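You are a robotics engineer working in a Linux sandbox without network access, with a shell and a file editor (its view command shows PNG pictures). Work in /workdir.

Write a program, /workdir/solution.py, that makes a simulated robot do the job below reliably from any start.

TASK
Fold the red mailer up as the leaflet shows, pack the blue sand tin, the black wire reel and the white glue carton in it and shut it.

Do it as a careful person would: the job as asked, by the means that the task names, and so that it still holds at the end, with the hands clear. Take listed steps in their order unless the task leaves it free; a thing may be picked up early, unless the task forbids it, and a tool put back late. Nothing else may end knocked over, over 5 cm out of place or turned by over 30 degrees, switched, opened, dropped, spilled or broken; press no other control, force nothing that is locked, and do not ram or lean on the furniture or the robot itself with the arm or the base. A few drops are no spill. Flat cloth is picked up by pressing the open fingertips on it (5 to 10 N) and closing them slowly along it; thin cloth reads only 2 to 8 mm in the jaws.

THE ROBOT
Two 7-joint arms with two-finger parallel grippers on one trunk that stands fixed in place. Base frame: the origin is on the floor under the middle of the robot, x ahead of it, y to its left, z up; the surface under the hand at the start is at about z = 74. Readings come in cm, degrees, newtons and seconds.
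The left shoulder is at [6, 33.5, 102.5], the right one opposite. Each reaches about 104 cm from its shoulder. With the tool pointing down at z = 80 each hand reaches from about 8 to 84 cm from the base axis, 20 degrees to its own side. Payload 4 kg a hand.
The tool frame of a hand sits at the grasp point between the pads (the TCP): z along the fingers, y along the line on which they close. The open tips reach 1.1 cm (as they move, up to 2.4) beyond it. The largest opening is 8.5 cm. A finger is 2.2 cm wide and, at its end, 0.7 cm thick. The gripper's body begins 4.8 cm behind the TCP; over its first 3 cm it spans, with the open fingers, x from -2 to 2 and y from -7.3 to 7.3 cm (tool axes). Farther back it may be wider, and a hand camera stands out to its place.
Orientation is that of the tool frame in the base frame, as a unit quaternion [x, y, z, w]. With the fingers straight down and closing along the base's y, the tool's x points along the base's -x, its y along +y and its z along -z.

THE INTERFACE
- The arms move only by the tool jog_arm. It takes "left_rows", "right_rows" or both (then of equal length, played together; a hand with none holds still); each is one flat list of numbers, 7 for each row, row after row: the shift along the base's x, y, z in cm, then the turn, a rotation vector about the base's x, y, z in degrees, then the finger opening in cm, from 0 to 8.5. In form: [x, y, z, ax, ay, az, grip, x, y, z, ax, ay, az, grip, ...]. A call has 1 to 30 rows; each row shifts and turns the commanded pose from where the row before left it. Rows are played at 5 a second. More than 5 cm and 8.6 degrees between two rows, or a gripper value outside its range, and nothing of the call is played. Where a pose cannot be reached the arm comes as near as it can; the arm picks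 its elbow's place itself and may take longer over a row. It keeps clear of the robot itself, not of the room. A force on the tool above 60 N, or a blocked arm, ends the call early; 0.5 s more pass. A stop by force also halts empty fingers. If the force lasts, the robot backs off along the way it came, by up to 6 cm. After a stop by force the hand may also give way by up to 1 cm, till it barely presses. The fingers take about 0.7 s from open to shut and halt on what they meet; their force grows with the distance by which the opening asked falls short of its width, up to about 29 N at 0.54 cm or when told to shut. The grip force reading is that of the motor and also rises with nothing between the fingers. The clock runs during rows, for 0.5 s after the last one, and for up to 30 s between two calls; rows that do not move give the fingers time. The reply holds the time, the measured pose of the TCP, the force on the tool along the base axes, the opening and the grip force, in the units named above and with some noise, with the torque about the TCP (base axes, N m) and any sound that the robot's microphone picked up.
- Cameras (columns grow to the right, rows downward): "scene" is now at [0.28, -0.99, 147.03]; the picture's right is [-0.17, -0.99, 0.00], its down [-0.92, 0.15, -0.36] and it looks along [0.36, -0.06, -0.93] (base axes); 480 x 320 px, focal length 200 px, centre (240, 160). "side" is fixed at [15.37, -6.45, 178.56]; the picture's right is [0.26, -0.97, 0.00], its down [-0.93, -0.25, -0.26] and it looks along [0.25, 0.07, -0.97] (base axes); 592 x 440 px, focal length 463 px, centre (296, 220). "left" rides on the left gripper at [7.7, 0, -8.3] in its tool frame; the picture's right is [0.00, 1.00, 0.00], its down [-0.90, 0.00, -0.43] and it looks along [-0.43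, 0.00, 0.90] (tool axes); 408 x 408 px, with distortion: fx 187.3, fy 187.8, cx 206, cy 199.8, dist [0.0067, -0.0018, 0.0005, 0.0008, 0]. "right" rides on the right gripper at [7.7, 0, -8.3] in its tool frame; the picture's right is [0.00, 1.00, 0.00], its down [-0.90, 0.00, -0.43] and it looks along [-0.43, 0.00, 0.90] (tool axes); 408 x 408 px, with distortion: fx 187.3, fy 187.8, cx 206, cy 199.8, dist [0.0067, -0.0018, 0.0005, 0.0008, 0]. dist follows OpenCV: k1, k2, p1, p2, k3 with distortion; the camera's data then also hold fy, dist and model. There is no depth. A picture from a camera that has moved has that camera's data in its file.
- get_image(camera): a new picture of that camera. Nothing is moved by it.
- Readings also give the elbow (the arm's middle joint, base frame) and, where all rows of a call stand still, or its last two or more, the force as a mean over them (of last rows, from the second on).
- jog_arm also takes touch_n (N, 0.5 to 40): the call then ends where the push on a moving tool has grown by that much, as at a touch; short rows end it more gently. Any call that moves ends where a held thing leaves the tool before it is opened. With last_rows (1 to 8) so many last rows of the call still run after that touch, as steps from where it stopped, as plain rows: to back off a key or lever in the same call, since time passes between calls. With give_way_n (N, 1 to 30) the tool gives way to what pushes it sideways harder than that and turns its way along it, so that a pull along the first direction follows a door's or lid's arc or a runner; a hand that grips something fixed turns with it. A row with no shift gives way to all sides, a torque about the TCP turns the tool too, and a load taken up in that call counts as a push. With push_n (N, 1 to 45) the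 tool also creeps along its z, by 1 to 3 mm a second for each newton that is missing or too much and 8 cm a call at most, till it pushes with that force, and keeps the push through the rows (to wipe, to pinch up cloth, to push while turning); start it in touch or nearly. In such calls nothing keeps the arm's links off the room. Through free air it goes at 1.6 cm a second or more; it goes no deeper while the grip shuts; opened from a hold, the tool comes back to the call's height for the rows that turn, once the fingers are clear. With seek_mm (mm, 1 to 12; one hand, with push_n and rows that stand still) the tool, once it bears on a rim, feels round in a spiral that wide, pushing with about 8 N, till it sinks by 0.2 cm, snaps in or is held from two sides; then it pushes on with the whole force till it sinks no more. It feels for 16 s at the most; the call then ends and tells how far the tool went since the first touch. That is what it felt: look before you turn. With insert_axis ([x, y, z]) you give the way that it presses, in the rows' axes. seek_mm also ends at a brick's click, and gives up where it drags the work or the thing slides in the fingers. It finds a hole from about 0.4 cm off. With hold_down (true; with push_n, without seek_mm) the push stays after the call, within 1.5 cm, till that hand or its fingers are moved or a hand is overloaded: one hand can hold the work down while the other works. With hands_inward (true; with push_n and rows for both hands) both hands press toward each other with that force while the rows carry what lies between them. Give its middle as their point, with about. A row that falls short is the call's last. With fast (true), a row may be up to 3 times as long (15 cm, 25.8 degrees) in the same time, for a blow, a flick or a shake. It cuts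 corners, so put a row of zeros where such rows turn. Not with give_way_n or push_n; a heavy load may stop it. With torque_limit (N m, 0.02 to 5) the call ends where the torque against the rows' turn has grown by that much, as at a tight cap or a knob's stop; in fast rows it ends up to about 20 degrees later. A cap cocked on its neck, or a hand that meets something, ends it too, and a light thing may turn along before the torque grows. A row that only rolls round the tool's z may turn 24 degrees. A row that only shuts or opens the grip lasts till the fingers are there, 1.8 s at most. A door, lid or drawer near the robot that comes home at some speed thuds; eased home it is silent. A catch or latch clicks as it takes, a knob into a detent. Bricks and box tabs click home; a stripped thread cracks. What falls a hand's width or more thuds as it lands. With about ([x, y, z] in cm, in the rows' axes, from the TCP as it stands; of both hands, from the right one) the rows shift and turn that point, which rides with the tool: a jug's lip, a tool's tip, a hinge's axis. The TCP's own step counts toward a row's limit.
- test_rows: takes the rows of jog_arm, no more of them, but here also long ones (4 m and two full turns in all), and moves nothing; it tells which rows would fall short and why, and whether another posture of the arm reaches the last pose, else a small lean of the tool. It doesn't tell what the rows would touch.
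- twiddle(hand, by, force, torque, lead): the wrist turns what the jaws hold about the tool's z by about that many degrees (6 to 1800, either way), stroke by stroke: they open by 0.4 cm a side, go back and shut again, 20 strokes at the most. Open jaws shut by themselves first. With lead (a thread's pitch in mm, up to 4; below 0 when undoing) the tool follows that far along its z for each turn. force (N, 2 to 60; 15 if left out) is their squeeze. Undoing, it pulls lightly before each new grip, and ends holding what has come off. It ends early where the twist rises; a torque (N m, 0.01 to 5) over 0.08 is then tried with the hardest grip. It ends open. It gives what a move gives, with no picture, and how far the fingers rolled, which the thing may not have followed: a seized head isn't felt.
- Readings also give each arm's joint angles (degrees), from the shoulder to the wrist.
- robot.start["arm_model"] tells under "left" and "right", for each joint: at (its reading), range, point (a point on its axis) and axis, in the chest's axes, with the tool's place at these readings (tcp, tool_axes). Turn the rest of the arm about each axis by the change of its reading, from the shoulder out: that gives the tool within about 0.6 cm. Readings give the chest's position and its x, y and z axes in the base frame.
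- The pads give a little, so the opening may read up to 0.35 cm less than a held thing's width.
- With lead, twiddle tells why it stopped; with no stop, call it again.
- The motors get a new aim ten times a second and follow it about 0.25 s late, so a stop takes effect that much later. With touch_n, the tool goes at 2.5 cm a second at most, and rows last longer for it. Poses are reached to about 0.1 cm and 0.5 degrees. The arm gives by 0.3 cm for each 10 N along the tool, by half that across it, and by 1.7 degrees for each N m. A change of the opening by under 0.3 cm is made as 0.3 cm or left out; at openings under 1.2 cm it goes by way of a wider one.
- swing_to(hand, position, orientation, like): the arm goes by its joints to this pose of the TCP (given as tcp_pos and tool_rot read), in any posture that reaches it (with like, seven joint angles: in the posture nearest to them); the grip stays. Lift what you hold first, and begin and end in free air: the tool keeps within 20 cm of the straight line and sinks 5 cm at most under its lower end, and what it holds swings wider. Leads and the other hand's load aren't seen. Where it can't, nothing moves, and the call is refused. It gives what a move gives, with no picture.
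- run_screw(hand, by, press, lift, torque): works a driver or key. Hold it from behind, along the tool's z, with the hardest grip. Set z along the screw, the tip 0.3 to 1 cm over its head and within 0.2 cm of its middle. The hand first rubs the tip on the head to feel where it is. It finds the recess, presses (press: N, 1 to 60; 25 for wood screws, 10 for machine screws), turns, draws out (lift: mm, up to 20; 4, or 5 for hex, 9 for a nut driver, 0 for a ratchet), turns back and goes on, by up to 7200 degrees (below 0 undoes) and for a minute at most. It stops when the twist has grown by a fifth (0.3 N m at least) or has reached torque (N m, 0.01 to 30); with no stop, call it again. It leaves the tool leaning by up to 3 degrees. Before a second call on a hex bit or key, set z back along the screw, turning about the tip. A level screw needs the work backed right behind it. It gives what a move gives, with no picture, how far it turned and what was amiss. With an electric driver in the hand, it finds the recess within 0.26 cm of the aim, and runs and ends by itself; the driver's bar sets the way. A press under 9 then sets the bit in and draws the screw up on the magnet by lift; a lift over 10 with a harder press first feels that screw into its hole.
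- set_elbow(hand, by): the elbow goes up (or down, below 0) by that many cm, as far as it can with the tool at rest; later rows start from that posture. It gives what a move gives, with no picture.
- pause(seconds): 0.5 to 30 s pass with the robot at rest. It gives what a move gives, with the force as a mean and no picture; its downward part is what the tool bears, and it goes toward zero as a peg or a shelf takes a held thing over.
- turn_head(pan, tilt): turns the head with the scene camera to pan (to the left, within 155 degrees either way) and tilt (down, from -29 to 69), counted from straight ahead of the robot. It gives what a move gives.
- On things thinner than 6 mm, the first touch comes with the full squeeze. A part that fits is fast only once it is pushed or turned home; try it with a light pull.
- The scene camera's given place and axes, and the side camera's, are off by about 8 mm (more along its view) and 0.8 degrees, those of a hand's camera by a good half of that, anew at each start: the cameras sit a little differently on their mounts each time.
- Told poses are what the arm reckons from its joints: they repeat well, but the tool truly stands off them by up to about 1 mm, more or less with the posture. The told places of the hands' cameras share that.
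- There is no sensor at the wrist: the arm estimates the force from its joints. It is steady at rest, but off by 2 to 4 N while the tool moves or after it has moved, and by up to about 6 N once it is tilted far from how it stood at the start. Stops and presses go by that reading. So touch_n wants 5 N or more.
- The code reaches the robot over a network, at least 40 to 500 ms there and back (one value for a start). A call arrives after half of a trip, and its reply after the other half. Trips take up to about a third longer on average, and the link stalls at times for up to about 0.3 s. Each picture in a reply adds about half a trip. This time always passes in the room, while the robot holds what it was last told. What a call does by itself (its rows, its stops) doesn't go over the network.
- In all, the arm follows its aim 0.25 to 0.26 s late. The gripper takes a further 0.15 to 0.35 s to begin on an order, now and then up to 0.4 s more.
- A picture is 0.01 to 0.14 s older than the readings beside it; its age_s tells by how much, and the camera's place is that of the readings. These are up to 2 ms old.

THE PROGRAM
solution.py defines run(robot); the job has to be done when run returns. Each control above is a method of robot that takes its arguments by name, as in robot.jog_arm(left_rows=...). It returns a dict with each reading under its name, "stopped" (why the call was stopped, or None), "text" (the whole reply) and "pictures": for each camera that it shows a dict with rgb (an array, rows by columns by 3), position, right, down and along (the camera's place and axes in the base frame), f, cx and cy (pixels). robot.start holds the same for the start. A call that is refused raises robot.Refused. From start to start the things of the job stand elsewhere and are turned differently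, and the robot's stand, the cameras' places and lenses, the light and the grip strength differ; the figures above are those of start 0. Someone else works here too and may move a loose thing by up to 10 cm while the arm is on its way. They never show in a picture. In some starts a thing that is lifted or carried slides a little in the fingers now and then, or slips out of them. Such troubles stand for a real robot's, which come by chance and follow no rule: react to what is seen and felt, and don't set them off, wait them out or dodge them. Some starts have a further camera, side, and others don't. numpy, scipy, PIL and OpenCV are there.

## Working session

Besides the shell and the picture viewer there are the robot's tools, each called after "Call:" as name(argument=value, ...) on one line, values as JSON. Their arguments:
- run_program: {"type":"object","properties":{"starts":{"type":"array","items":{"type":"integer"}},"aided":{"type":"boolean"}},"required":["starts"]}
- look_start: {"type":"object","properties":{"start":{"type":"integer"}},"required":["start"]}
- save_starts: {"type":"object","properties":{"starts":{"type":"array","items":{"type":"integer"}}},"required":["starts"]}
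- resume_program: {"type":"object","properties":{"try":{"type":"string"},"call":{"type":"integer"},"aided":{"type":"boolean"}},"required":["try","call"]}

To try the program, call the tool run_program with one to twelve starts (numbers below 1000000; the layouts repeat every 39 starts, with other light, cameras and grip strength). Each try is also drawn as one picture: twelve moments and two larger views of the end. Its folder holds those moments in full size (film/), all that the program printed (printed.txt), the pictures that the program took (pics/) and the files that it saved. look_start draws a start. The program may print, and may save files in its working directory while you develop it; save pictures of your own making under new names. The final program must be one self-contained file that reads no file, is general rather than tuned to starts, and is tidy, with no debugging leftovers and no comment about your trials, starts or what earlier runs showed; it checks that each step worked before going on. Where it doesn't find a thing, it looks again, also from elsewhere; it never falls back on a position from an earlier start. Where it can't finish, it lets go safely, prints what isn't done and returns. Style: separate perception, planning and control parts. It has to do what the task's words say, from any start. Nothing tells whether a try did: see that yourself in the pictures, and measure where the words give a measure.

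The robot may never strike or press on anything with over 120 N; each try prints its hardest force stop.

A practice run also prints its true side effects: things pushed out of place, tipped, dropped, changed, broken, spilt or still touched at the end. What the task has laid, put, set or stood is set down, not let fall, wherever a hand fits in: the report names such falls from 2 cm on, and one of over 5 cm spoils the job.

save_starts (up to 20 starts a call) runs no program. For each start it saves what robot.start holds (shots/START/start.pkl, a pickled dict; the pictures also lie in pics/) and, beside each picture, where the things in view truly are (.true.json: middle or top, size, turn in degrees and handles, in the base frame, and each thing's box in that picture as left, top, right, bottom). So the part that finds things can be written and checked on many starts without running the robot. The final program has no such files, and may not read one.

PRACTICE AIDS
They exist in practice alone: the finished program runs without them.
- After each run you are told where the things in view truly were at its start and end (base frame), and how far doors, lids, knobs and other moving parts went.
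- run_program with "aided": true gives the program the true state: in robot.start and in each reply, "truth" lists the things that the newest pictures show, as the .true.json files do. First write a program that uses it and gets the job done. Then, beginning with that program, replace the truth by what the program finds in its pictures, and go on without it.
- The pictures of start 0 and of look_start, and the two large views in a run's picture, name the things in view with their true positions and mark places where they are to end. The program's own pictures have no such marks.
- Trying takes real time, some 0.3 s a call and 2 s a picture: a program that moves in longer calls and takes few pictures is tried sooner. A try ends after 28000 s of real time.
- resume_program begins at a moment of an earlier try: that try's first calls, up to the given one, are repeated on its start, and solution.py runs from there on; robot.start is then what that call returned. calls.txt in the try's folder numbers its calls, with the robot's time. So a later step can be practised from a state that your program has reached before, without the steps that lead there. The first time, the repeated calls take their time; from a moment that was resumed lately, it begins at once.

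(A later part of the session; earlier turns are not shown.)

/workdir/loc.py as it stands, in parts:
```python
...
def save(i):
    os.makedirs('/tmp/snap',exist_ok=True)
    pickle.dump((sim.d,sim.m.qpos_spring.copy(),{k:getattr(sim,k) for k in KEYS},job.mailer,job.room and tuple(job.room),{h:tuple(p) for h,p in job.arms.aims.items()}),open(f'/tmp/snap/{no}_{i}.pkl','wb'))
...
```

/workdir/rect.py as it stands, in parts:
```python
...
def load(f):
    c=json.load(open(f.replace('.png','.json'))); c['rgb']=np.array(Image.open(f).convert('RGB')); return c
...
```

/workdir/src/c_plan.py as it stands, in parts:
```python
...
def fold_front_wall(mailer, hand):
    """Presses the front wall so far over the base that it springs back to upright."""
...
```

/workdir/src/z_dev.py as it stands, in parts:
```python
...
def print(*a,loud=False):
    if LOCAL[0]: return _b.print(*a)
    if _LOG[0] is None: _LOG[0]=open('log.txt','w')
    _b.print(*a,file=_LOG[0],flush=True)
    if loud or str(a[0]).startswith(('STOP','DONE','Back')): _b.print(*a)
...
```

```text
start 34: the program ran to its end; ended at 105 s after 58 calls; force stops 0; side effects: none; picture: runs/029_start34/film.png
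truly, at the start (base frame, cm): red mailer middle [63.1, 10.1, 74.1], turned -116.0 degrees; blue sand tin middle [67.9, -32.2, 76.5], turned 8.0 degrees; red mailer inside top [63.4, 9.9, 74.3], turned -116.0 degrees; black wire reel middle [66.9, -24.7, 76.3], turned 8.0 degrees; white glue carton middle [65.9, -17.6, 76.3], turned 8.0 degrees; red mailer front wall middle [55.4, 13.9, 74.1], turned to 0.0 degrees (shut 90.0, open 0.0); red mailer right front ear middle [50.4, 3.5, 74.1], turned to -0.0 degrees (shut 90.0, open 0.0); refill goods board middle [66.9, -25.1, 74.5], turned 8.0 degrees; red mailer right inner wall middle [54.8, -6.6, 74.1], turned to 0.0 degrees (shut 90.0, open 0.0); red mailer right outer wall middle [57.6, -0.9, 74.1], turned to -0.0 degrees (shut 90.0, open 0.0); red mailer left front ear middle [60.6, 24.1, 74.1], turned to -0.0 degrees (shut 90.0, open 0.0); red mailer right wall top middle [56.2, -3.8, 74.1], turned to 0.0 degrees (shut 90.0, open 0.0); red mailer left outer wall middle [68.5, 21.1, 74.1], turned to -0.0 degrees (shut 90.0, open 0.0); red mailer right back ear middle [65.5, -3.9, 74.1], turned to 0.0 degrees (shut 90.0, open 0.0); red mailer back wall middle [70.7, 6.3, 74.1], turned to -0.0 degrees (shut 90.0, open 0.0); red mailer left wall top middle [69.9, 24.0, 74.1], turned to 0.0 degrees (shut 90.0, open 0.0)
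truly, at the end (base frame, cm): red mailer middle [63.4, 10.2, 74.2], turned -116.0 degrees; blue sand tin middle [67.9, -32.2, 76.5], turned 8.0 degrees; red mailer inside top [63.8, 10.0, 74.3], turned -116.0 degrees; black wire reel middle [66.9, -24.7, 76.3], turned 8.0 degrees; white glue carton middle [65.9, -17.6, 76.3], turned 8.0 degrees; red mailer left front ear middle [61.8, 23.0, 77.1], turned to -44.7 degrees (shut 90.0, open 0.0); red mailer right back ear middle [65.9, -3.8, 74.2], turned to 0.0 degrees (shut 90.0, open 0.0); red mailer right wall top middle [56.6, -3.7, 74.2], turned to -0.1 degrees (shut 90.0, open 0.0); red mailer left wall top middle [70.3, 24.1, 74.2], turned to -0.0 degrees (shut 90.0, open 0.0); red mailer right inner wall middle [55.1, -6.5, 74.2], turned to -0.1 degrees (shut 90.0, open 0.0); red mailer left inner wall middle [71.7, 26.9, 74.2], turned to -0.0 degrees (shut 90.0, open 0.0); red mailer right outer wall middle [58.0, -0.8, 74.2], turned to 0.1 degrees (shut 90.0, open 0.0); red mailer left outer wall middle [68.9, 21.2, 74.2], turned to 0.0 degrees (shut 90.0, open 0.0); red mailer right front ear middle [52.3, 3.7, 77.1], turned to -44.7 degrees (shut 90.0, open 0.0); red mailer right lid wing middle [74.1, -6.6, 74.2], turned to 0.0 degrees (shut 90.0, open 0.0); red mailer front wall middle [58.6, 12.6, 77.0], turned to 96.3 degrees (shut 90.0, open 0.0)
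truly, parts that move: red mailer front wall turns from 90 (shut) to 0 (open) degrees: 0 at the start, 0 to 161.6 on the way, 96.3 at the end; red mailer right front ear turns from 90 (shut) to 0 (open) degrees: -0 at the start, -78.9 to -0 on the way, -44.7 at the end; red mailer right inner wall turns from 90 (shut) to 0 (open) degrees: 0 at the start, -0.1 to 0 on the way, -0.1 at the end; red mailer right outer wall turns from 90 (shut) to 0 (open) degrees: -0 at the start, -0 to 0.8 on the way, 0.1 at the end; red mailer left front ear turns from 90 (shut) to 0 (open) degrees: -0 at the start, -78.9 to -0 on the way, -44.7 at the end; red mailer right wall top turns from 90 (shut) to 0 (open) degrees: 0 at the start, -0.1 to 0 on the way, -0.1 at the end; red mailer left outer wall turns from 90 (shut) to 0 (open) degrees: -0 at the start, -0 to 0.1 on the way, 0 at the end; red mailer right back ear turns from 90 (shut) to 0 (open) degrees: 0 at the start, 0 to 0 on the way, 0 at the end
DONE t=104

start 47: the program ran to its end; ended at 142 s after 76 calls; force stops 0; side effects: none; picture: runs/029_start47/film.png
truly, at the start (base frame, cm): red mailer middle [30.5, 4.7, 74.1], turned -90.0 degrees; blue sand tin middle [37.7, -29.1, 76.5], turned -14.0 degrees; red mailer inside top [30.9, 4.7, 74.3], turned -90.0 degrees; black wire reel middle [39.5, -21.7, 76.3], turned -14.0 degrees; white glue carton middle [41.2, -14.8, 76.3], turned -14.0 degrees; red mailer lid middle [47.4, 4.7, 74.1], turned to -0.0 degrees (shut 90.0, open 0.0); red mailer back wall middle [39.1, 4.7, 74.1], turned to -0.0 degrees (shut 90.0, open 0.0); red mailer left lid wing middle [47.6, 15.0, 74.1], turned to 0.0 degrees (shut 90.0, open 0.0); red mailer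 tuck flap middle [55.5, 4.7, 74.1], turned to -0.0 degrees (shut 90.0, open 0.0); red mailer left back ear middle [38.9, 16.2, 74.1], turned to 0.0 degrees (shut 90.0, open 0.0); red mailer right lid wing middle [47.5, -5.6, 74.1], turned to 0.0 degrees (shut 90.0, open 0.0); red mailer right back ear middle [38.9, -6.8, 74.1], turned to 0.0 degrees (shut 90.0, open 0.0); red mailer left outer wall middle [30.5, 17.0, 74.1], turned to -0.0 degrees (shut 90.0, open 0.0); red mailer left wall top middle [30.5, 20.2, 74.1], turned to 0.0 degrees (shut 90.0, open 0.0); refill goods board middle [39.4, -22.1, 74.5], turned -14.0 degrees; red mailer right outer wall middle [30.5, -7.5, 74.1], turned to -0.0 degrees (shut 90.0, open 0.0)
truly, at the end (base frame, cm): red mailer middle [29.9, 4.8, 74.2], turned -90.0 degrees; blue sand tin middle [37.7, -29.1, 76.5], turned -14.0 degrees; red mailer inside top [30.3, 4.8, 74.3], turned -90.0 degrees; black wire reel middle [39.5, -21.7, 76.3], turned -14.0 degrees; white glue carton middle [41.2, -14.8, 76.3], turned -14.0 degrees; red mailer left back ear middle [38.3, 16.3, 74.2], turned to 0.0 degrees (shut 90.0, open 0.0); red mailer right back ear middle [38.4, -6.7, 74.2], turned to 0.0 degrees (shut 90.0, open 0.0); refill goods board middle [39.4, -22.1, 74.5], turned -14.0 degrees; red mailer right inner wall middle [30.0, -13.9, 74.2], turned to -0.0 degrees (shut 90.0, open 0.0); red mailer left inner wall middle [29.9, 23.5, 74.2], turned to -0.0 degrees (shut 90.0, open 0.0); red mailer right wall top middle [30.0, -10.7, 74.2], turned to -0.0 degrees (shut 90.0, open 0.0); red mailer left wall top middle [29.9, 20.3, 74.2], turned to -0.0 degrees (shut 90.0, open 0.0); red mailer right outer wall middle [30.0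, -7.5, 74.2], turned to 0.0 degrees (shut 90.0, open 0.0); red mailer left outer wall middle [29.9, 17.0, 74.2], turned to 0.1 degrees (shut 90.0, open 0.0); red mailer left lid wing middle [46.9, 15.2, 74.2], turned to 0.0 degrees (shut 90.0, open 0.0); red mailer right lid wing middle [47.0, -5.5, 74.2], turned to -0.0 degrees (shut 90.0, open 0.0)
truly, parts that move: red mailer lid turns from 90 (shut) to 0 (open) degrees: -0 at the start, -0 to -0 on the way, -0 at the end; red mailer back wall turns from 90 (shut) to 0 (open) degrees: -0 at the start, -0 to -0 on the way, 0 at the end; red mailer left lid wing turns from 90 (shut) to 0 (open) degrees: 0 at the start, 0 to 0 on the way, 0 at the end; red mailer tuck flap turns from 90 (shut) to 0 (open) degrees: -0 at the start, -0 to -0 on the way, -0 at the end; red mailer left back ear turns from 90 (shut) to 0 (open) degrees: 0 at the start, 0 to 0 on the way, 0 at the end; red mailer right lid wing turns from 90 (shut) to 0 (open) degrees: 0 at the start, 0 to 0 on the way, -0 at the end; red mailer right back ear turns from 90 (shut) to 0 (open) degrees: 0 at the start, 0 to 0 on the way, 0 at the end; red mailer left outer wall turns from 90 (shut) to 0 (open) degrees: -0 at the start, -0 to 0.1 on the way, 0.1 at the end
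STOPPED it did not work in 3 tries

start 2: the program ran to its end; ended at 117 s after 57 calls; force stops 0; side effects: none; picture: runs/029_start2/film.png
truly, at the start (base frame, cm): red mailer middle [62.6, 13.9, 74.1], turned -86.0 degrees; blue sand tin middle [56.4, -23.0, 76.5], turned -85.0 degrees; red mailer inside top [63.0, 13.9, 74.3], turned -86.0 degrees; black wire reel middle [63.9, -22.4, 76.3], turned -85.0 degrees; white glue carton middle [71.0, -21.7, 76.3], turned -85.0 degrees; red mailer front wall middle [54.1, 13.2, 74.1], turned to 0.0 degrees (shut 90.0, open 0.0); red mailer left front ear middle [53.4, 24.7, 74.1], turned to -0.0 degrees (shut 90.0, open 0.0); red mailer left outer wall middle [61.7, 26.1, 74.1], turned to -0.0 degrees (shut 90.0, open 0.0); red mailer right front ear middle [55.1, 1.8, 74.1], turned to -0.0 degrees (shut 90.0, open 0.0); red mailer left wall top middle [61.5, 29.3, 74.1], turned to 0.0 degrees (shut 90.0, open 0.0); red mailer left inner wall middle [61.2, 32.5, 74.1], turned to 0.0 degrees (shut 90.0, open 0.0); red mailer right outer wall middle [63.5, 1.7, 74.1], turned to -0.0 degrees (shut 90.0, open 0.0); red mailer back wall middle [71.2, 14.5, 74.1], turned to -0.0 degrees (shut 90.0, open 0.0); red mailer left back ear middle [70.2, 26.0, 74.1], turned to 0.0 degrees (shut 90.0, open 0.0); red mailer right wall top middle [63.8, -1.6, 74.1], turned to 0.0 degrees (shut 90.0, open 0.0); red mailer right back ear middle [71.9, 3.1, 74.1], turned to 0.0 degrees (shut 90.0, open 0.0)
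truly, at the end (base frame, cm): red mailer middle [62.5, 14.0, 74.2], turned -86.0 degrees; blue sand tin middle [56.4, -23.0, 76.5], turned -85.0 degrees; red mailer inside top [62.9, 14.1, 74.3], turned -86.0 degrees; black wire reel middle [63.9, -22.4, 76.3], turned -85.0 degrees; white glue carton middle [71.0, -21.7, 76.3], turned -85.0 degrees; red mailer right front ear middle [56.1, 2.8, 77.1], turned to -44.7 degrees (shut 90.0, open 0.0); red mailer left front ear middle [54.7, 24.3, 77.1], turned to -44.7 degrees (shut 90.0, open 0.0); red mailer left inner wall middle [61.2, 32.6, 74.2], turned to -0.0 degrees (shut 90.0, open 0.0); red mailer right inner wall middle [63.8, -4.6, 74.2], turned to -0.0 degrees (shut 90.0, open 0.0); red mailer left wall top middle [61.4, 29.5, 74.2], turned to -0.1 degrees (shut 90.0, open 0.0); red mailer right wall top middle [63.5, -1.4, 74.2], turned to -0.0 degrees (shut 90.0, open 0.0); red mailer left outer wall middle [61.7, 26.2, 74.2], turned to 0.1 degrees (shut 90.0, open 0.0); red mailer right outer wall middle [63.3, 1.8, 74.2], turned to 0.1 degrees (shut 90.0, open 0.0); red mailer left back ear middle [70.1, 26.1, 74.2], turned to 0.3 degrees (shut 90.0, open 0.0); red mailer right back ear middle [71.7, 3.1, 74.2], turned to 0.1 degrees (shut 90.0, open 0.0); red mailer front wall middle [57.2, 13.7, 77.0], turned to 96.3 degrees (shut 90.0, open 0.0)
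truly, parts that move: red mailer front wall turns from 90 (shut) to 0 (open) degrees: 0 at the start, 0 to 161.3 on the way, 96.3 at the end; red mailer left front ear turns from 90 (shut) to 0 (open) degrees: -0 at the start, -78.9 to 0.1 on the way, -44.7 at the end; red mailer left outer wall turns from 90 (shut) to 0 (open) degrees: -0 at the start, -0 to 0.4 on the way, 0.1 at the end; red mailer right front ear turns from 90 (shut) to 0 (open) degrees: -0 at the start, -78.9 to -0 on the way, -44.7 at the end; red mailer left wall top turns from 90 (shut) to 0 (open) degrees: 0 at the start, -0.1 to 0 on the way, -0.1 at the end; red mailer left inner wall turns from 90 (shut) to 0 (open) degrees: 0 at the start, 0 to 0 on the way, -0 at the end; red mailer right outer wall turns from 90 (shut) to 0 (open) degrees: -0 at the start, -0 to 0.4 on the way, 0.1 at the end; red mailer back wall turns from 90 (shut) to 0 (open) degrees: -0 at the start, -0 to 0.2 on the way, 0 at the end
DONE t=116

start 37: the program ran to its end; ended at 114 s after 55 calls; force stops 0; side effects: none; picture: runs/029_start37/film.png
truly, at the start (base frame, cm): red mailer middle [34.4, 10.9, 74.1], turned -61.0 degrees; blue sand tin middle [28.0, -19.0, 76.5], turned -93.0 degrees; red mailer inside top [34.8, 11.1, 74.3], turned -61.0 degrees; black wire reel middle [35.6, -19.3, 76.3], turned -93.0 degrees; white glue carton middle [42.7, -19.6, 76.3], turned -93.0 degrees; red mailer right back ear middle [47.3, 4.8, 74.1], turned to 0.0 degrees (shut 90.0, open 0.0); red mailer back wall middle [41.9, 15.0, 74.1], turned to -0.0 degrees (shut 90.0, open 0.0); refill goods board middle [35.2, -19.3, 74.5], turned -93.0 degrees; red mailer right lid wing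 middle [54.3, 9.9, 74.1], turned to 0.0 degrees (shut 90.0, open 0.0); red mailer lid middle [49.3, 19.0, 74.1], turned to -0.0 degrees (shut 90.0, open 0.0); red mailer right outer wall middle [40.3, 0.1, 74.1], turned to -0.0 degrees (shut 90.0, open 0.0); red mailer right wall top middle [41.8, -2.7, 74.1], turned to 0.0 degrees (shut 90.0, open 0.0); red mailer right inner wall middle [43.4, -5.5, 74.1], turned to 0.0 degrees (shut 90.0, open 0.0); red mailer tuck flap middle [56.3, 22.8, 74.1], turned to -0.0 degrees (shut 90.0, open 0.0); red mailer left back ear middle [36.3, 25.0, 74.1], turned to 0.0 degrees (shut 90.0, open 0.0); red mailer right front ear middle [32.5, -3.2, 74.1], turned to -0.0 degrees (shut 90.0, open 0.0)
truly, at the end (base frame, cm): red mailer middle [34.8, 10.9, 74.1], turned -62.0 degrees; blue sand tin middle [28.0, -19.0, 76.5], turned -93.0 degrees; red mailer inside top [35.2, 11.1, 74.3], turned -62.0 degrees; black wire reel middle [35.6, -19.3, 76.3], turned -93.0 degrees; white glue carton middle [42.7, -19.6, 76.3], turned -93.0 degrees; red mailer right front ear middle [33.6, -1.9, 77.1], turned to -44.7 degrees (shut 90.0, open 0.0); red mailer right inner wall middle [43.6, -5.6, 74.2], turned to -0.1 degrees (shut 90.0, open 0.0); red mailer right wall top middle [42.1, -2.8, 74.2], turned to -0.1 degrees (shut 90.0, open 0.0); red mailer left back ear middle [36.9, 25.0, 74.2], turned to 0.4 degrees (shut 90.0, open 0.0); red mailer right outer wall middle [40.6, 0.1, 74.2], turned to 0.1 degrees (shut 90.0, open 0.0); red mailer left lid wing middle [45.0, 28.0, 74.2], turned to 0.1 degrees (shut 90.0, open 0.0); red mailer left wall top middle [27.6, 24.6, 74.2], turned to -0.1 degrees (shut 90.0, open 0.0); red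 mailer left outer wall middle [29.1, 21.7, 74.2], turned to 0.2 degrees (shut 90.0, open 0.0); refill goods board middle [35.2, -19.3, 74.5], turned -93.0 degrees; red mailer left inner wall middle [26.1, 27.4, 74.2], turned to -0.1 degrees (shut 90.0, open 0.0); red mailer front wall middle [30.1, 8.4, 77.0], turned to 96.4 degrees (shut 90.0, open 0.0)
truly, parts that move: red mailer right back ear turns from 90 (shut) to 0 (open) degrees: 0 at the start, 0 to 0 on the way, 0 at the end; red mailer back wall turns from 90 (shut) to 0 (open) degrees: -0 at the start, -0 to 0.2 on the way, 0.1 at the end; red mailer right lid wing turns from 90 (shut) to 0 (open) degrees: 0 at the start, 0 to 0 on the way, 0 at the end; red mailer lid turns from 90 (shut) to 0 (open) degrees: -0 at the start, -0.3 to -0 on the way, -0.1 at the end; red mailer right outer wall turns from 90 (shut) to 0 (open) degrees: -0 at the start, -0 to 0.8 on the way, 0.1 at the end; red mailer right wall top turns from 90 (shut) to 0 (open) degrees: 0 at the start, -0.1 to 0 on the way, -0.1 at the end; red mailer right inner wall turns from 90 (shut) to 0 (open) degrees: 0 at the start, -0.1 to 0 on the way, -0.1 at the end; red mailer tuck flap turns from 90 (shut) to 0 (open) degrees: -0 at the start, -0 to -0 on the way, -0 at the end
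DONE t=113

start 5: the program ran to its end; ended at 83 s after 43 calls; force stops 0; side effects: none; picture: runs/029_start5/film.png
truly, at the start (base frame, cm): red mailer middle [60.2, 13.9, 74.1], turned -77.0 degrees; blue sand tin middle [73.5, -23.0, 76.5], turned 93.0 degrees; red mailer inside top [60.6, 14.0, 74.3], turned -77.0 degrees; black wire reel middle [65.9, -23.4, 76.3], turned 93.0 degrees; white glue carton middle [58.8, -23.8, 76.3], turned 93.0 degrees; refill goods board middle [66.3, -23.4, 74.5], turned 93.0 degrees; red mailer left front ear middle [49.5, 23.2, 74.1], turned to -0.0 degrees (shut 90.0, open 0.0); red mailer left outer wall middle [57.5, 25.8, 74.1], turned to -0.0 degrees (shut 90.0, open 0.0); red mailer left wall top middle [56.8, 29.0, 74.1], turned to 0.0 degrees (shut 90.0, open 0.0); red mailer front wall middle [51.9, 12.0, 74.1], turned to 0.0 degrees (shut 90.0, open 0.0); red mailer left inner wall middle [56.1, 32.1, 74.1], turned to 0.0 degrees (shut 90.0, open 0.0); red mailer left back ear middle [65.9, 26.9, 74.1], turned to 0.0 degrees (shut 90.0, open 0.0); red mailer back wall middle [68.6, 15.8, 74.1], turned to -0.0 degrees (shut 90.0, open 0.0); red mailer right front ear middle [54.5, 0.8, 74.1], turned to -0.0 degrees (shut 90.0, open 0.0); red mailer right outer wall middle [62.9, 1.9, 74.1], turned to -0.0 degrees (shut 90.0, open 0.0); red mailer left lid wing middle [74.5, 27.7, 74.1], turned to 0.0 degrees (shut 90.0, open 0.0)
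truly, at the end (base frame, cm): red mailer middle [60.3, 13.9, 74.2], turned -77.0 degrees; blue sand tin middle [73.5, -23.0, 76.5], turned 93.0 degrees; red mailer inside top [60.7, 14.0, 74.3], turned -77.0 degrees; black wire reel middle [65.9, -23.4, 76.3], turned 93.0 degrees; white glue carton middle [58.8, -23.8, 76.3], turned 93.0 degrees; red mailer right front ear middle [55.9, 1.8, 77.1], turned to -44.8 degrees (shut 90.0, open 0.0); red mailer left front ear middle [51.0, 22.8, 77.1], turned to -44.8 degrees (shut 90.0, open 0.0); red mailer right inner wall middle [64.6, -4.3, 74.2], turned to -0.0 degrees (shut 90.0, open 0.0); red mailer left inner wall middle [56.1, 32.1, 74.2], turned to -0.0 degrees (shut 90.0, open 0.0); red mailer right wall top middle [63.9, -1.2, 74.2], turned to -0.0 degrees (shut 90.0, open 0.0); red mailer left wall top middle [56.8, 29.0, 74.2], turned to -0.0 degrees (shut 90.0, open 0.0); red mailer right outer wall middle [63.1, 2.0, 74.2], turned to 0.0 degrees (shut 90.0, open 0.0); red mailer left outer wall middle [57.5, 25.9, 74.2], turned to 0.0 degrees (shut 90.0, open 0.0); red mailer left back ear middle [65.9, 27.0, 74.2], turned to 0.6 degrees (shut 90.0, open 0.0); red mailer front wall middle [55.1, 12.7, 77.0], turned to 96.4 degrees (shut 90.0, open 0.0); red mailer right back ear middle [71.1, 4.7, 74.2], turned to 0.1 degrees (shut 90.0, open 0.0)
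truly, parts that move: red mailer left front ear turns from 90 (shut) to 0 (open) degrees: -0 at the start, -78.9 to 0.3 on the way, -44.8 at the end; red mailer left outer wall turns from 90 (shut) to 0 (open) degrees: -0 at the start, -0 to 0.6 on the way, 0 at the end; red mailer left wall top turns from 90 (shut) to 0 (open) degrees: 0 at the start, 0 to 0 on the way, -0 at the end; red mailer front wall turns from 90 (shut) to 0 (open) degrees: 0 at the start, 0 to 161.5 on the way, 96.4 at the end; red mailer left inner wall turns from 90 (shut) to 0 (open) degrees: 0 at the start, 0 to 0 on the way, -0 at the end; red mailer left back ear turns from 90 (shut) to 0 (open) degrees: 0 at the start, 0 to 0.6 on the way, 0.6 at the end; red mailer back wall turns from 90 (shut) to 0 (open) degrees: -0 at the start, -0 to 0.2 on the way, 0 at the end; red mailer right front ear turns from 90 (shut) to 0 (open) degrees: -0 at the start, -78.9 to -0 on the way, -44.8 at the end
DONE t=82

start 31: the program ran to its end; ended at 82 s after 41 calls; force stops 0; side effects: none; picture: runs/029_start31/film.png
truly, at the start (base frame, cm): red mailer middle [33.2, 9.3, 74.1], turned -94.0 degrees; blue sand tin middle [41.6, -21.3, 76.5], turned 78.0 degrees; red mailer inside top [33.6, 9.3, 74.3], turned -94.0 degrees; black wire reel middle [34.2, -19.8, 76.3], turned 78.0 degrees; white glue carton middle [27.2, -18.4, 76.3], turned 78.0 degrees; red mailer left lid wing middle [50.8, 18.5, 74.1], turned to 0.0 degrees (shut 90.0, open 0.0); red mailer lid middle [50.1, 8.2, 74.1], turned to -0.0 degrees (shut 90.0, open 0.0); red mailer tuck flap middle [58.1, 7.7, 74.1], turned to -0.0 degrees (shut 90.0, open 0.0); mailer leaflet middle [76.2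, 13.5, 87.3], turned -91.0 degrees; red mailer back wall middle [41.7, 8.8, 74.1], turned to -0.0 degrees (shut 90.0, open 0.0); red mailer left back ear middle [42.3, 20.2, 74.1], turned to 0.0 degrees (shut 90.0, open 0.0); red mailer right lid wing middle [49.5, -2.1, 74.1], turned to 0.0 degrees (shut 90.0, open 0.0); red mailer right back ear middle [40.8, -2.7, 74.1], turned to 0.0 degrees (shut 90.0, open 0.0); red mailer left outer wall middle [34.0, 21.5, 74.1], turned to -0.0 degrees (shut 90.0, open 0.0); refill goods board middle [34.6, -19.9, 74.5], turned 78.0 degrees; red mailer left wall top middle [34.2, 24.8, 74.1], turned to 0.0 degrees (shut 90.0, open 0.0)
truly, at the end (base frame, cm): red mailer middle [32.9, 9.4, 74.2], turned -94.0 degrees; blue sand tin middle [41.6, -21.3, 76.5], turned 78.0 degrees; red mailer inside top [33.3, 9.4, 74.3], turned -94.0 degrees; black wire reel middle [34.2, -19.8, 76.3], turned 78.0 degrees; white glue carton middle [27.2, -18.4, 76.3], turned 78.0 degrees; red mailer left inner wall middle [34.0, 28.0, 74.2], turned to -0.0 degrees (shut 90.0, open 0.0); red mailer left front ear middle [26.5, 20.6, 77.1], turned to -44.7 degrees (shut 90.0, open 0.0); red mailer left wall top middle [33.8, 24.9, 74.2], turned to -0.0 degrees (shut 90.0, open 0.0); red mailer right back ear middle [40.6, -2.6, 74.2], turned to 0.0 degrees (shut 90.0, open 0.0); red mailer right inner wall middle [31.7, -9.2, 74.2], turned to -0.0 degrees (shut 90.0, open 0.0); red mailer right wall top middle [31.9, -6.1, 74.2], turned to -0.0 degrees (shut 90.0, open 0.0); red mailer left outer wall middle [33.6, 21.6, 74.2], turned to 0.0 degrees (shut 90.0, open 0.0); red mailer left back ear middle [42.0, 20.3, 74.2], turned to 0.0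 degrees (shut 90.0, open 0.0); red mailer right front ear middle [25.1, -0.9, 77.1], turned to -44.7 degrees (shut 90.0, open 0.0); red mailer right outer wall middle [32.1, -2.8, 74.2], turned to 0.0 degrees (shut 90.0, open 0.0); refill goods board middle [34.6, -19.9, 74.5], turned 78.0 degrees
truly, parts that move: red mailer left lid wing turns from 90 (shut) to 0 (open) degrees: 0 at the start, 0 to 0 on the way, 0 at the end; red mailer lid turns from 90 (shut) to 0 (open) degrees: -0 at the start, -0 to -0 on the way, -0 at the end; red mailer tuck flap turns from 90 (shut) to 0 (open) degrees: -0 at the start, -0 to -0 on the way, -0 at the end; red mailer back wall turns from 90 (shut) to 0 (open) degrees: -0 at the start, -0 to -0 on the way, 0 at the end; red mailer left back ear turns from 90 (shut) to 0 (open) degrees: 0 at the start, 0 to 0 on the way, 0 at the end; red mailer right lid wing turns from 90 (shut) to 0 (open) degrees: 0 at the start, 0 to 0 on the way, 0 at the end; red mailer right back ear turns from 90 (shut) to 0 (open) degrees: 0 at the start, 0 to 0 on the way, 0 at the end; red mailer left outer wall turns from 90 (shut) to 0 (open) degrees: -0 at the start, -0 to -0 on the way, 0 at the end
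DONE t=82

start 17: the program ran to its end; ended at 121 s after 57 calls; force stops 0; side effects: none; picture: runs/029_start17/film.png
truly, at the start (base frame, cm): red mailer middle [52.2, 8.0, 74.1], turned -120.0 degrees; blue sand tin middle [46.8, -29.3, 76.5], turned -46.0 degrees; red mailer inside top [52.5, 7.7, 74.3], turned -120.0 degrees; black wire reel middle [52.3, -24.0, 76.3], turned -46.0 degrees; white glue carton middle [57.4, -19.1, 76.3], turned -46.0 degrees; red mailer front wall middle [44.8, 12.2, 74.1], turned to 0.0 degrees (shut 90.0, open 0.0); red mailer left outer wall middle [58.3, 18.5, 74.1], turned to -0.0 degrees (shut 90.0, open 0.0); red mailer back wall middle [59.6, 3.6, 74.1], turned to -0.0 degrees (shut 90.0, open 0.0); red mailer left front ear middle [50.7, 22.1, 74.1], turned to -0.0 degrees (shut 90.0, open 0.0); red mailer left wall top middle [60.0, 21.3, 74.1], turned to 0.0 degrees (shut 90.0, open 0.0); red mailer left back ear middle [65.2, 13.6, 74.1], turned to 0.0 degrees (shut 90.0, open 0.0); red mailer left inner wall middle [61.6, 24.1, 74.1], turned to 0.0 degrees (shut 90.0, open 0.0); red mailer right outer wall middle [46.0, -2.6, 74.1], turned to -0.0 degrees (shut 90.0, open 0.0); red mailer right front ear middle [39.1, 2.3, 74.1], turned to -0.0 degrees (shut 90.0, open 0.0); red mailer right back ear middle [53.7, -6.2, 74.1], turned to 0.0 degrees (shut 90.0, open 0.0); red mailer lid middle [66.8, -0.6, 74.1], turned to -0.0 degrees (shut 90.0, open 0.0)
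truly, at the end (base frame, cm): red mailer middle [51.9, 8.3, 74.2], turned -121.0 degrees; blue sand tin middle [46.8, -29.3, 76.5], turned -46.0 degrees; red mailer inside top [52.3, 8.0, 74.3], turned -121.0 degrees; black wire reel middle [52.3, -24.0, 76.3], turned -46.0 degrees; white glue carton middle [57.4, -19.1, 76.3], turned -46.0 degrees; red mailer left front ear middle [51.3, 21.1, 77.1], turned to -44.8 degrees (shut 90.0, open 0.0); red mailer right back ear middle [53.3, -5.9, 74.2], turned to 0.0 degrees (shut 90.0, open 0.0); red mailer left wall top middle [59.8, 21.6, 74.2], turned to -0.0 degrees (shut 90.0, open 0.0); red mailer right wall top middle [44.0, -5.1, 74.2], turned to -0.0 degrees (shut 90.0, open 0.0); red mailer right lid wing middle [61.3, -9.3, 74.2], turned to 0.0 degrees (shut 90.0, open 0.0); red mailer right inner wall middle [42.4, -7.8, 74.2], turned to -0.0 degrees (shut 90.0, open 0.0); red mailer left inner wall middle [61.4, 24.3, 74.2], turned to -0.0 degrees (shut 90.0, open 0.0); red mailer left outer wall middle [58.1, 18.8, 74.2], turned to 0.0 degrees (shut 90.0, open 0.0); red mailer right outer wall middle [45.7, -2.3, 74.2], turned to 0.0 degrees (shut 90.0, open 0.0); red mailer front wall middle [47.3, 11.0, 77.0], turned to 96.5 degrees (shut 90.0, open 0.0); red mailer right front ear middle [40.3, 2.6, 77.1], turned to -44.8 degrees (shut 90.0, open 0.0)
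truly, parts that move: red mailer front wall turns from 90 (shut) to 0 (open) degrees: 0 at the start, 0 to 161.6 on the way, 96.5 at the end; red mailer left outer wall turns from 90 (shut) to 0 (open) degrees: -0 at the start, -0 to -0 on the way, 0 at the end; red mailer back wall turns from 90 (shut) to 0 (open) degrees: -0 at the start, -0 to -0 on the way, -0 at the end; red mailer left front ear turns from 90 (shut) to 0 (open) degrees: -0 at the start, -78.9 to -0 on the way, -44.8 at the end; red mailer left wall top turns from 90 (shut) to 0 (open) degrees: 0 at the start, 0 to 0 on the way, -0 at the end; red mailer left back ear turns from 90 (shut) to 0 (open) degrees: 0 at the start, 0 to 0 on the way, 0 at the end; red mailer left inner wall turns from 90 (shut) to 0 (open) degrees: 0 at the start, 0 to 0 on the way, -0 at the end; red mailer right outer wall turns from 90 (shut) to 0 (open) degrees: -0 at the start, -0 to -0 on the way, 0 at the end
DONE t=119

start 16: the program ran to its end; ended at 113 s after 53 calls; force stops 0; side effects: none; picture: runs/029_start16/film.png
truly, at the start (base frame, cm): red mailer middle [39.6, 1.0, 74.1], turned -67.0 degrees; blue sand tin middle [32.7, -31.6, 76.5], turned -114.0 degrees; red mailer inside top [40.0, 1.1, 74.3], turned -67.0 degrees; black wire reel middle [39.6, -34.7, 76.3], turned -114.0 degrees; white glue carton middle [46.1, -37.6, 76.3], turned -114.0 degrees; red mailer front wall middle [31.8, -2.4, 74.1], turned to 0.0 degrees (shut 90.0, open 0.0); red mailer back wall middle [47.5, 4.4, 74.1], turned to -0.0 degrees (shut 90.0, open 0.0); red mailer left outer wall middle [34.7, 12.2, 74.1], turned to -0.0 degrees (shut 90.0, open 0.0); red mailer left front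 ear middle [27.3, 8.1, 74.1], turned to -0.0 degrees (shut 90.0, open 0.0); red mailer right outer wall middle [44.5, -10.3, 74.1], turned to -0.0 degrees (shut 90.0, open 0.0); red mailer left wall top middle [33.4, 15.2, 74.1], turned to 0.0 degrees (shut 90.0, open 0.0); red mailer left back ear middle [42.7, 14.8, 74.1], turned to 0.0 degrees (shut 90.0, open 0.0); red mailer right front ear middle [36.4, -12.9, 74.1], turned to -0.0 degrees (shut 90.0, open 0.0); red mailer right back ear middle [51.9, -6.2, 74.1], turned to 0.0 degrees (shut 90.0, open 0.0); red mailer right wall top middle [45.8, -13.2, 74.1], turned to 0.0 degrees (shut 90.0, open 0.0); red mailer left inner wall middle [32.2, 18.1, 74.1], turned to 0.0 degrees (shut 90.0, open 0.0)
truly, at the end (base frame, cm): red mailer middle [39.5, 0.8, 74.2], turned -67.0 degrees; blue sand tin middle [32.7, -31.6, 76.5], turned -114.0 degrees; red mailer inside top [39.8, 1.0, 74.3], turned -67.0 degrees; black wire reel middle [39.6, -34.7, 76.3], turned -114.0 degrees; white glue carton middle [46.1, -37.6, 76.3], turned -114.0 degrees; red mailer right front ear middle [37.1, -11.8, 77.1], turned to -44.9 degrees (shut 90.0, open 0.0); red mailer left back ear middle [42.8, 14.7, 74.2], turned to 0.1 degrees (shut 90.0, open 0.0); red mailer right inner wall middle [46.7, -16.4, 74.2], turned to 0.0 degrees (shut 90.0, open 0.0); red mailer right wall top middle [45.5, -13.5, 74.2], turned to 0.0 degrees (shut 90.0, open 0.0); red mailer right outer wall middle [44.2, -10.5, 74.2], turned to 0.1 degrees (shut 90.0, open 0.0); red mailer left lid wing middle [51.2, 16.9, 74.2], turned to 0.1 degrees (shut 90.0, open 0.0); red mailer left wall top middle [33.5, 15.1, 74.2], turned to -0.1 degrees (shut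 90.0, open 0.0); red mailer left inner wall middle [32.2, 18.0, 74.2], turned to -0.0 degrees (shut 90.0, open 0.0); red mailer left outer wall middle [34.7, 12.1, 74.2], turned to 0.1 degrees (shut 90.0, open 0.0); red mailer left front ear middle [28.8, 8.0, 77.1], turned to -44.9 degrees (shut 90.0, open 0.0); red mailer front wall middle [34.6, -1.2, 77.0], turned to 96.7 degrees (shut 90.0, open 0.0)
truly, parts that move: red mailer front wall turns from 90 (shut) to 0 (open) degrees: 0 at the start, 0 to 161.9 on the way, 96.7 at the end; red mailer back wall turns from 90 (shut) to 0 (open) degrees: -0 at the start, -0 to 0.2 on the way, 0 at the end; red mailer left outer wall turns from 90 (shut) to 0 (open) degrees: -0 at the start, -0 to 0.1 on the way, 0.1 at the end; red mailer left front ear turns from 90 (shut) to 0 (open) degrees: -0 at the start, -78.9 to 0.1 on the way, -44.9 at the end; red mailer right outer wall turns from 90 (shut) to 0 (open) degrees: -0 at the start, -0 to 0.4 on the way, 0.1 at the end; red mailer left wall top turns from 90 (shut) to 0 (open) degrees: 0 at the start, -0.1 to 0 on the way, -0.1 at the end; red mailer left back ear turns from 90 (shut) to 0 (open) degrees: 0 at the start, 0 to 0.1 on the way, 0.1 at the end; red mailer right front ear turns from 90 (shut) to 0 (open) degrees: -0 at the start, -78.9 to -0 on the way, -44.9 at the end
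DONE t=112

start 11: the program ran to its end; ended at 80 s after 41 calls; force stops 0; side effects: none; picture: runs/029_start11/film.png
truly, at the start (base frame, cm): red mailer middle [34.1, 13.3, 74.1], turned -72.0 degrees; blue sand tin middle [32.2, -17.6, 76.5], turned -88.0 degrees; red mailer inside top [34.5, 13.5, 74.3], turned -72.0 degrees; black wire reel middle [39.8, -17.4, 76.3], turned -88.0 degrees; white glue carton middle [46.9, -17.2, 76.3], turned -88.0 degrees; red mailer lid middle [50.2, 18.6, 74.1], turned to -0.0 degrees (shut 90.0, open 0.0); red mailer right lid wing middle [53.6, 8.8, 74.1], turned to 0.0 degrees (shut 90.0, open 0.0); red mailer tuck flap middle [57.9, 21.1, 74.1], turned to -0.0 degrees (shut 90.0, open 0.0); refill goods board middle [39.4, -17.4, 74.5], turned -88.0 degrees; red mailer back wall middle [42.3, 16.0, 74.1], turned to -0.0 degrees (shut 90.0, open 0.0); mailer leaflet middle [75.3, 12.8, 87.3], turned -91.0 degrees; red mailer right back ear middle [45.7, 5.0, 74.1], turned to 0.0 degrees (shut 90.0, open 0.0); red mailer left lid wing middle [47.1, 28.5, 74.1], turned to 0.0 degrees (shut 90.0, open 0.0); red mailer left back ear middle [38.6, 26.9, 74.1], turned to 0.0 degrees (shut 90.0, open 0.0); red mailer right outer wall middle [38.0, 1.7, 74.1], turned to -0.0 degrees (shut 90.0, open 0.0); red mailer right wall top middle [39.0, -1.4, 74.1], turned to 0.0 degrees (shut 90.0, open 0.0)
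truly, at the end (base frame, cm): red mailer middle [33.9, 13.3, 74.2], turned -71.0 degrees; blue sand tin middle [32.2, -17.6, 76.5], turned -88.0 degrees; red mailer inside top [34.3, 13.4, 74.3], turned -71.0 degrees; black wire reel middle [39.8, -17.4, 76.3], turned -88.0 degrees; white glue carton middle [46.9, -17.2, 76.3], turned -88.0 degrees; red mailer right front ear middle [30.7, 0.9, 77.1], turned to -44.8 degrees (shut 90.0, open 0.0); red mailer right inner wall middle [39.9, -4.4, 74.2], turned to -0.0 degrees (shut 90.0, open 0.0); red mailer right wall top middle [38.9, -1.4, 74.2], turned to -0.0 degrees (shut 90.0, open 0.0); red mailer left back ear middle [38.2, 26.9, 74.2], turned to 0.0 degrees (shut 90.0, open 0.0); red mailer right outer wall middle [37.8, 1.7, 74.2], turned to 0.0 degrees (shut 90.0, open 0.0); red mailer left wall top middle [29.0, 28.0, 74.2], turned to -0.0 degrees (shut 90.0, open 0.0); red mailer left inner wall middle [28.0, 31.0, 74.2], turned to -0.0 degrees (shut 90.0, open 0.0); red mailer left outer wall middle [30.0, 24.9, 74.2], turned to 0.1 degrees (shut 90.0, open 0.0); red mailer left lid wing middle [46.8, 28.5, 74.2], turned to 0.0 degrees (shut 90.0, open 0.0); red mailer left front ear middle [23.8, 21.2, 77.1], turned to -44.8 degrees (shut 90.0, open 0.0); refill goods board middle [39.4, -17.4, 74.5], turned -88.0 degrees
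truly, parts that move: red mailer lid turns from 90 (shut) to 0 (open) degrees: -0 at the start, -0 to -0 on the way, -0 at the end; red mailer right lid wing turns from 90 (shut) to 0 (open) degrees: 0 at the start, 0 to 0 on the way, 0 at the end; red mailer tuck flap turns from 90 (shut) to 0 (open) degrees: -0 at the start, -0 to -0 on the way, -0 at the end; red mailer back wall turns from 90 (shut) to 0 (open) degrees: -0 at the start, -0 to -0 on the way, 0 at the end; red mailer right back ear turns from 90 (shut) to 0 (open) degrees: 0 at the start, 0 to 0 on the way, 0 at the end; red mailer left lid wing turns from 90 (shut) to 0 (open) degrees: 0 at the start, 0 to 0 on the way, 0 at the end; red mailer left back ear turns from 90 (shut) to 0 (open) degrees: 0 at the start, 0 to 0 on the way, 0 at the end; red mailer right outer wall turns from 90 (shut) to 0 (open) degrees: -0 at the start, -0 to -0 on the way, 0 at the end
DONE t=80
```

```bash
cd /workdir
for s in 67 34 2 37 17 16; do d=runs/029_start$s; echo == $s; awk '/^\[1\]/{f=1} f' $d/log.txt | grep -E "^    [34] .*(-1[0-2]\.[0-9],-?2\.[0-9]|-9\.[0-9],-?2\.[0-9])|Back|Going|Q6|ELBOW|elbow|swing" | cut -c1-140 | head -12; done; echo; awk '/^\[1\]/{f=1} f' runs/029_start8/log.txt | cut -c1-220 | sed -n 9,26p
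```

```text
== 67
    3 t=44 L(-12.2,-2.4,0.0)F(-20,-1,7) R(1.1,-2.0,0.6)F(1,-5,29) box(0.3,0.2,1.2)
    4 t=48 L(-9.5,-2.5,4.3)F(-2,-2,-1) box(0.5,0.3,0.2)
    3 t=64 L(-12.1,-2.4,0.0)F(-23,0,9) R(1.2,-2.0,0.5)F(3,-6,32) box(0.4,0.2,0.4)
    4 t=68 L(-9.5,-2.5,4.3)F(-1,-1,0) box(0.6,0.2,0.4)
    3 t=85 L(-12.0,-2.5,0.0)F(-22,1,8) R(1.3,-1.8,0.5)F(4,-4,32) box(0.5,0.2,1.4)
    4 t=88 L(-9.4,-2.6,4.3)F(-1,-2,0) box(0.7,0.2,1.4) fw=6
    3 t=106 L(-11.8,-2.5,0.0)F(-25,0,10) R(1.3,-2.0,0.6)F(6,-3,29) box(0.6,0.2,1.3)
    4 t=110 L(-9.9,-2.5,4.3)F(-7,-1,1) fw=50
== 34
    3 t=44 L(-12.2,-2.5,0.0)F(-21,1,11) R(1.0,-1.9,0.6)F(5,-7,30) box(0.3,0.0,0.1)
    4 t=48 L(-9.4,-2.5,4.3)F(-1,0,2) box(0.4,0.1,0.1) fw=5
    3 t=64 L(-12.1,-2.5,0.0)F(-23,1,11) R(1.1,-1.9,0.6)F(6,-7,29) box(0.4,0.1,-0.2)
    4 t=68 L(-9.8,-2.5,4.3)F(-7,0,5) fw=54
== 2
    3 t=47 R(-12.4,2.7,0.0)F(-21,-6,5) L(1.1,2.1,0.5)F(3,3,35) box(0.1,-0.1,-0.2)
    4 t=52 R(-9.5,2.6,4.3)F(1,-1,-2) fw=10
    3 t=70 R(-12.2,2.6,0.0)F(-22,-5,5) L(1.1,2.1,0.5)F(5,1,35) box(0.2,-0.1,-0.6)
    4 t=75 R(-9.6,2.5,4.2)F(-4,-1,-2) fw=58
== 37
    3 t=44 L(-12.0,-2.5,0.0)F(-21,3,0) R(1.2,-2.2,0.5)F(8,1,34) box(0.5,0.0,-0.7)
    4 t=48 L(-9.4,-2.4,4.2)F(-1,1,-2) fw=12
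   t=59 swing left [-63  19 -53 104 -18  78  18] off 2
    3 t=70 L(-11.8,-2.5,0.1)F(-22,4,5) R(1.3,-2.2,0.5)F(9,0,35) box(0.7,0.0,-0.5)
    4 t=74 L(-9.6,-2.4,4.2)F(-4,1,0) fw=55
   t=85 Q6 left 13
   t=86 Q6 left 11
   t=87 Q6 left 11
   t=88 Q6 left 11
   t=89 Q6 left 11
== 17
   t=37 swing left [-12  25   2  86 -35  82  24] off 1
    3 t=49 R(-12.4,2.5,0.1)F(-13,-4,1) L(0.9,2.2,0.6)F(4,-1,33)
    4 t=53 R(-9.5,2.5,4.4)F(-1,-2,0) fw=10
    3 t=72 R(-12.3,2.4,0.1)F(-19,-4,3) L(1.0,2.1,0.5)F(5,1,32)
    4 t=76 R(-9.7,2.5,4.2)F(-3,-2,-2) fw=59
   t=86 swing right [ 22  24  24  88 -47  75  15] off 0
== 16
    3 t=43 L(-12.4,-2.4,0.0)F(-22,-1,3) R(0.9,-2.1,0.6)F(4,-2,32)
    4 t=47 L(-9.4,-2.4,4.3)F(-1,-2,1) box(0.3,0.0,0.0) fw=11
    3 t=66 L(-12.2,-2.5,0.0)F(-25,0,4) R(1.0,-2.0,0.6)F(8,-2,32)
    4 t=70 L(-9.7,-2.4,4.1)F(-4,0,-1) fw=59

    0 t=49 L(7.6,16.7,27.7)F(-1,-2,0) R(7.7,-16.5,28.0)F(1,1,2)
 see2 t=49 (30.3,4.7,-0) q=0.94 err(-0.08,-0.02,-0.3) fw=21/0
    0 t=54 R(-13.5,-5.0,0.9)F(-1,-1,2) L(1.2,2.1,1.3)F(0,-1,3)
    1 t=55 R(-13.4,-5.0,0.4)F(-1,0,1) L(0.9,2.1,0.6)F(6,2,19)
    2 t=56 L(0.9,2.1,0.6)F(6,3,27)
    3 t=60 R(-2.6,-4.9,2.6)F(-1,-1,-1)
    4 t=72 R(-1.9,-4.9,0.5)F(-1,1,0)
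    5 t=75 R(-9.5,-6.9,13.3)F(-1,0,0)
    6 t=77 L(1.2,2.1,12.5)F(-1,-1,0)
    0 t=80 L(7.6,16.6,27.8)F(0,-1,1) R(7.8,-16.5,27.8)F(2,1,1)
 see2 t=80 (30.2,4.7,-0) q=0.89 err(-0.09,-0.10,-0.2) fw=34/0 lfe=-19/0 rfe=-19/-0
    0 t=85 R(-13.5,-5.0,0.8)F(-1,-1,1) L(1.2,2.1,1.3)F(-1,0,1)
    1 t=86 R(-13.4,-5.0,0.4)F(0,0,0) L(1.0,2.2,0.5)F(5,1,23)
    2 t=87 L(0.9,2.2,0.5)F(4,3,31)
    3 t=91 R(-2.6,-5.0,2.6)F(-2,0,0)
    4 t=103 R(-1.9,-5.0,0.5)F(-2,1,1)
    5 t=106 R(-9.5,-7.0,13.2)F(0,0,0)
    6 t=108 L(1.2,2.1,12.5)F(2,-1,0)
```

```bash
cd /workdir; awk '/^\[1\]/{f=1} f' runs/029_start8/log.txt | cut -c1-220 | sed -n 1,9p; ls runs/029_start8/pics | head -20 | tr '\n' ' '; cat mont.py | head -12; python mont.py v/a.png 4 0.8 $(ls runs/029_start8/pics/*.png | sed -n 8,15p)
```

```text
[1] fold the front wall up t=27
   t=31 swing left [ -9  19   2  98 -31  88  23] off 2
    0 t=35 R(-13.4,2.5,0.7)F(-1,0,-1) L(1.1,2.2,1.3)F(1,0,2) box(0.1,0.0,0.4)
    1 t=36 R(-13.2,2.5,0.4)F(0,-1,1) L(0.9,2.2,0.6)F(5,1,20)
    2 t=38 L(0.8,2.2,0.6)F(3,4,39)
    3 t=40 R(-10.9,2.6,0.3)F(-1,0,0) L(0.8,2.2,0.6)F(10,3,39)
    4 t=44 R(-9.5,2.5,4.6)F(-1,0,1)
    5 t=46 R(-12.1,-5.0,14.2)F(-1,-1,-1) L(0.5,2.2,10.6)F(0,-1,0)
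    0 t=49 L(7.6,16.7,27.7)F(-1,-2,0) R(7.7,-16.5,28.0)F(1,1,2)
000_left.json 000_left.png 000_right.json 000_right.png 000_scene.json 000_scene.png 000_side.json 000_side.png 006_left.json 006_left.png 007_right.json 007_right.png 010_left.json 010_left.png 011_right.json 011_right.png 013_left.json 013_left.png 014_right.json 014_right.png import sys
from PIL import Image
def mont(files,cols,scale,out):
    ims=[Image.open(f).convert('RGB') for f in files]
    w=int(max(i.width for i in ims)*scale); h=int(max(i.height for i in ims)*scale)
    W=Image.new('RGB',(w*cols,h*((len(ims)+cols-1)//cols)))
    for k,i in enumerate(ims): W.paste(i.resize((int(i.width*scale),int(i.height*scale)),Image.LANCZOS),((k%cols)*w,(k//cols)*h))
    W.save(out)
if __name__=='__main__': mont(sys.argv[4:],int(sys.argv[2]),float(sys.argv[3]),sys.argv[1])
```

View /workdir/v/a.png

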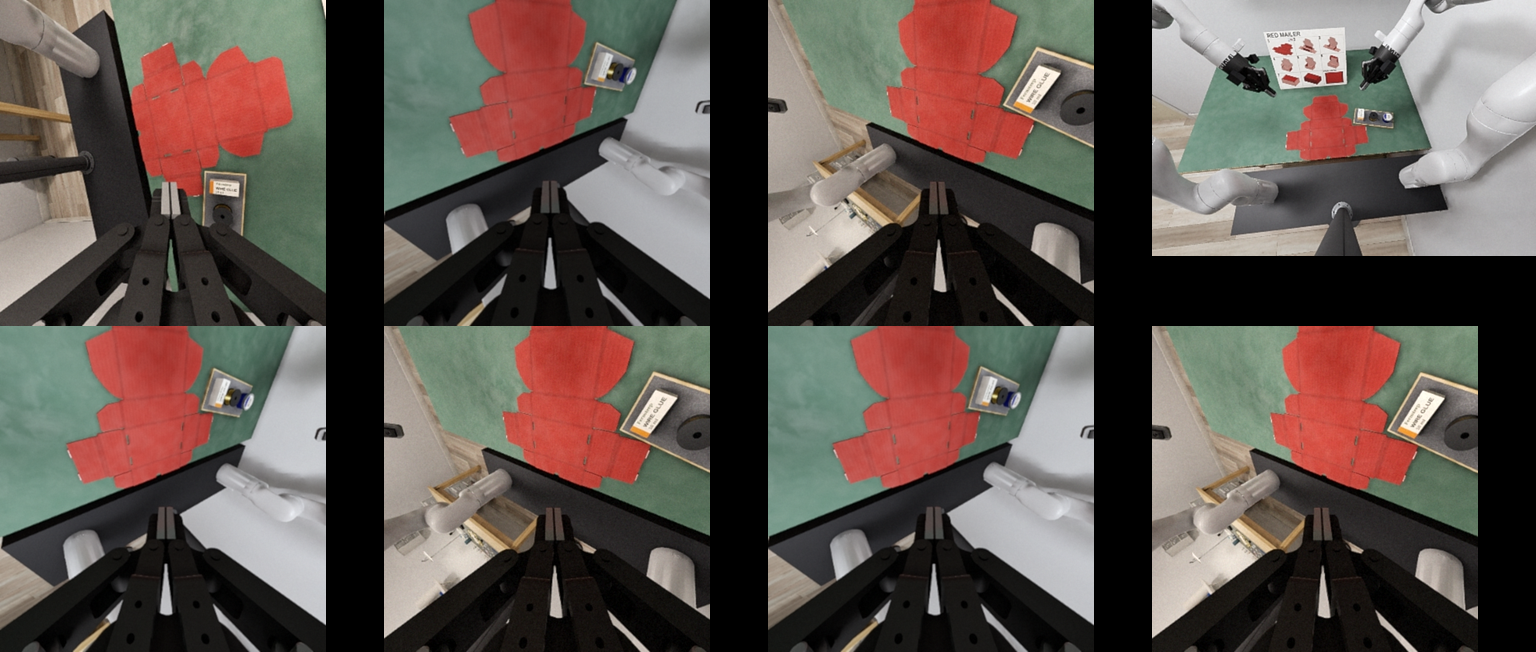

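```bash
cd /workdir; python - <<'E'
from PIL import Image
import glob
fs=sorted(glob.glob('runs/029_start8/pics/*.png'))
print([f.split('/')[-1] for f in fs[4:16]])
ims=[Image.open(fs[i]).convert('RGB').crop(b).resize((600,600),Image.LANCZOS) for i,b in((7,(90,40,330,280)),(11,(60,20,300,260)))]
W=Image.new('RGB',(1200,600)); [W.paste(i,(600*k,0)) for k,i in enumerate(ims)]; W.save('v/a.png')
import json
for i in(7,11): print(json.load(open(fs[i].replace('.png','.json')))['position'])
E
```

```text
['006_left.png', '007_right.png', '010_left.png', '011_right.png', '013_left.png', '014_right.png', '015_scene.png', '027_left.png', '029_right.png', '050_left.png', '051_right.png', '072_left.png']
[43.63, -5.0, 116.16]
[48.15, 26.06, 108.6]
```

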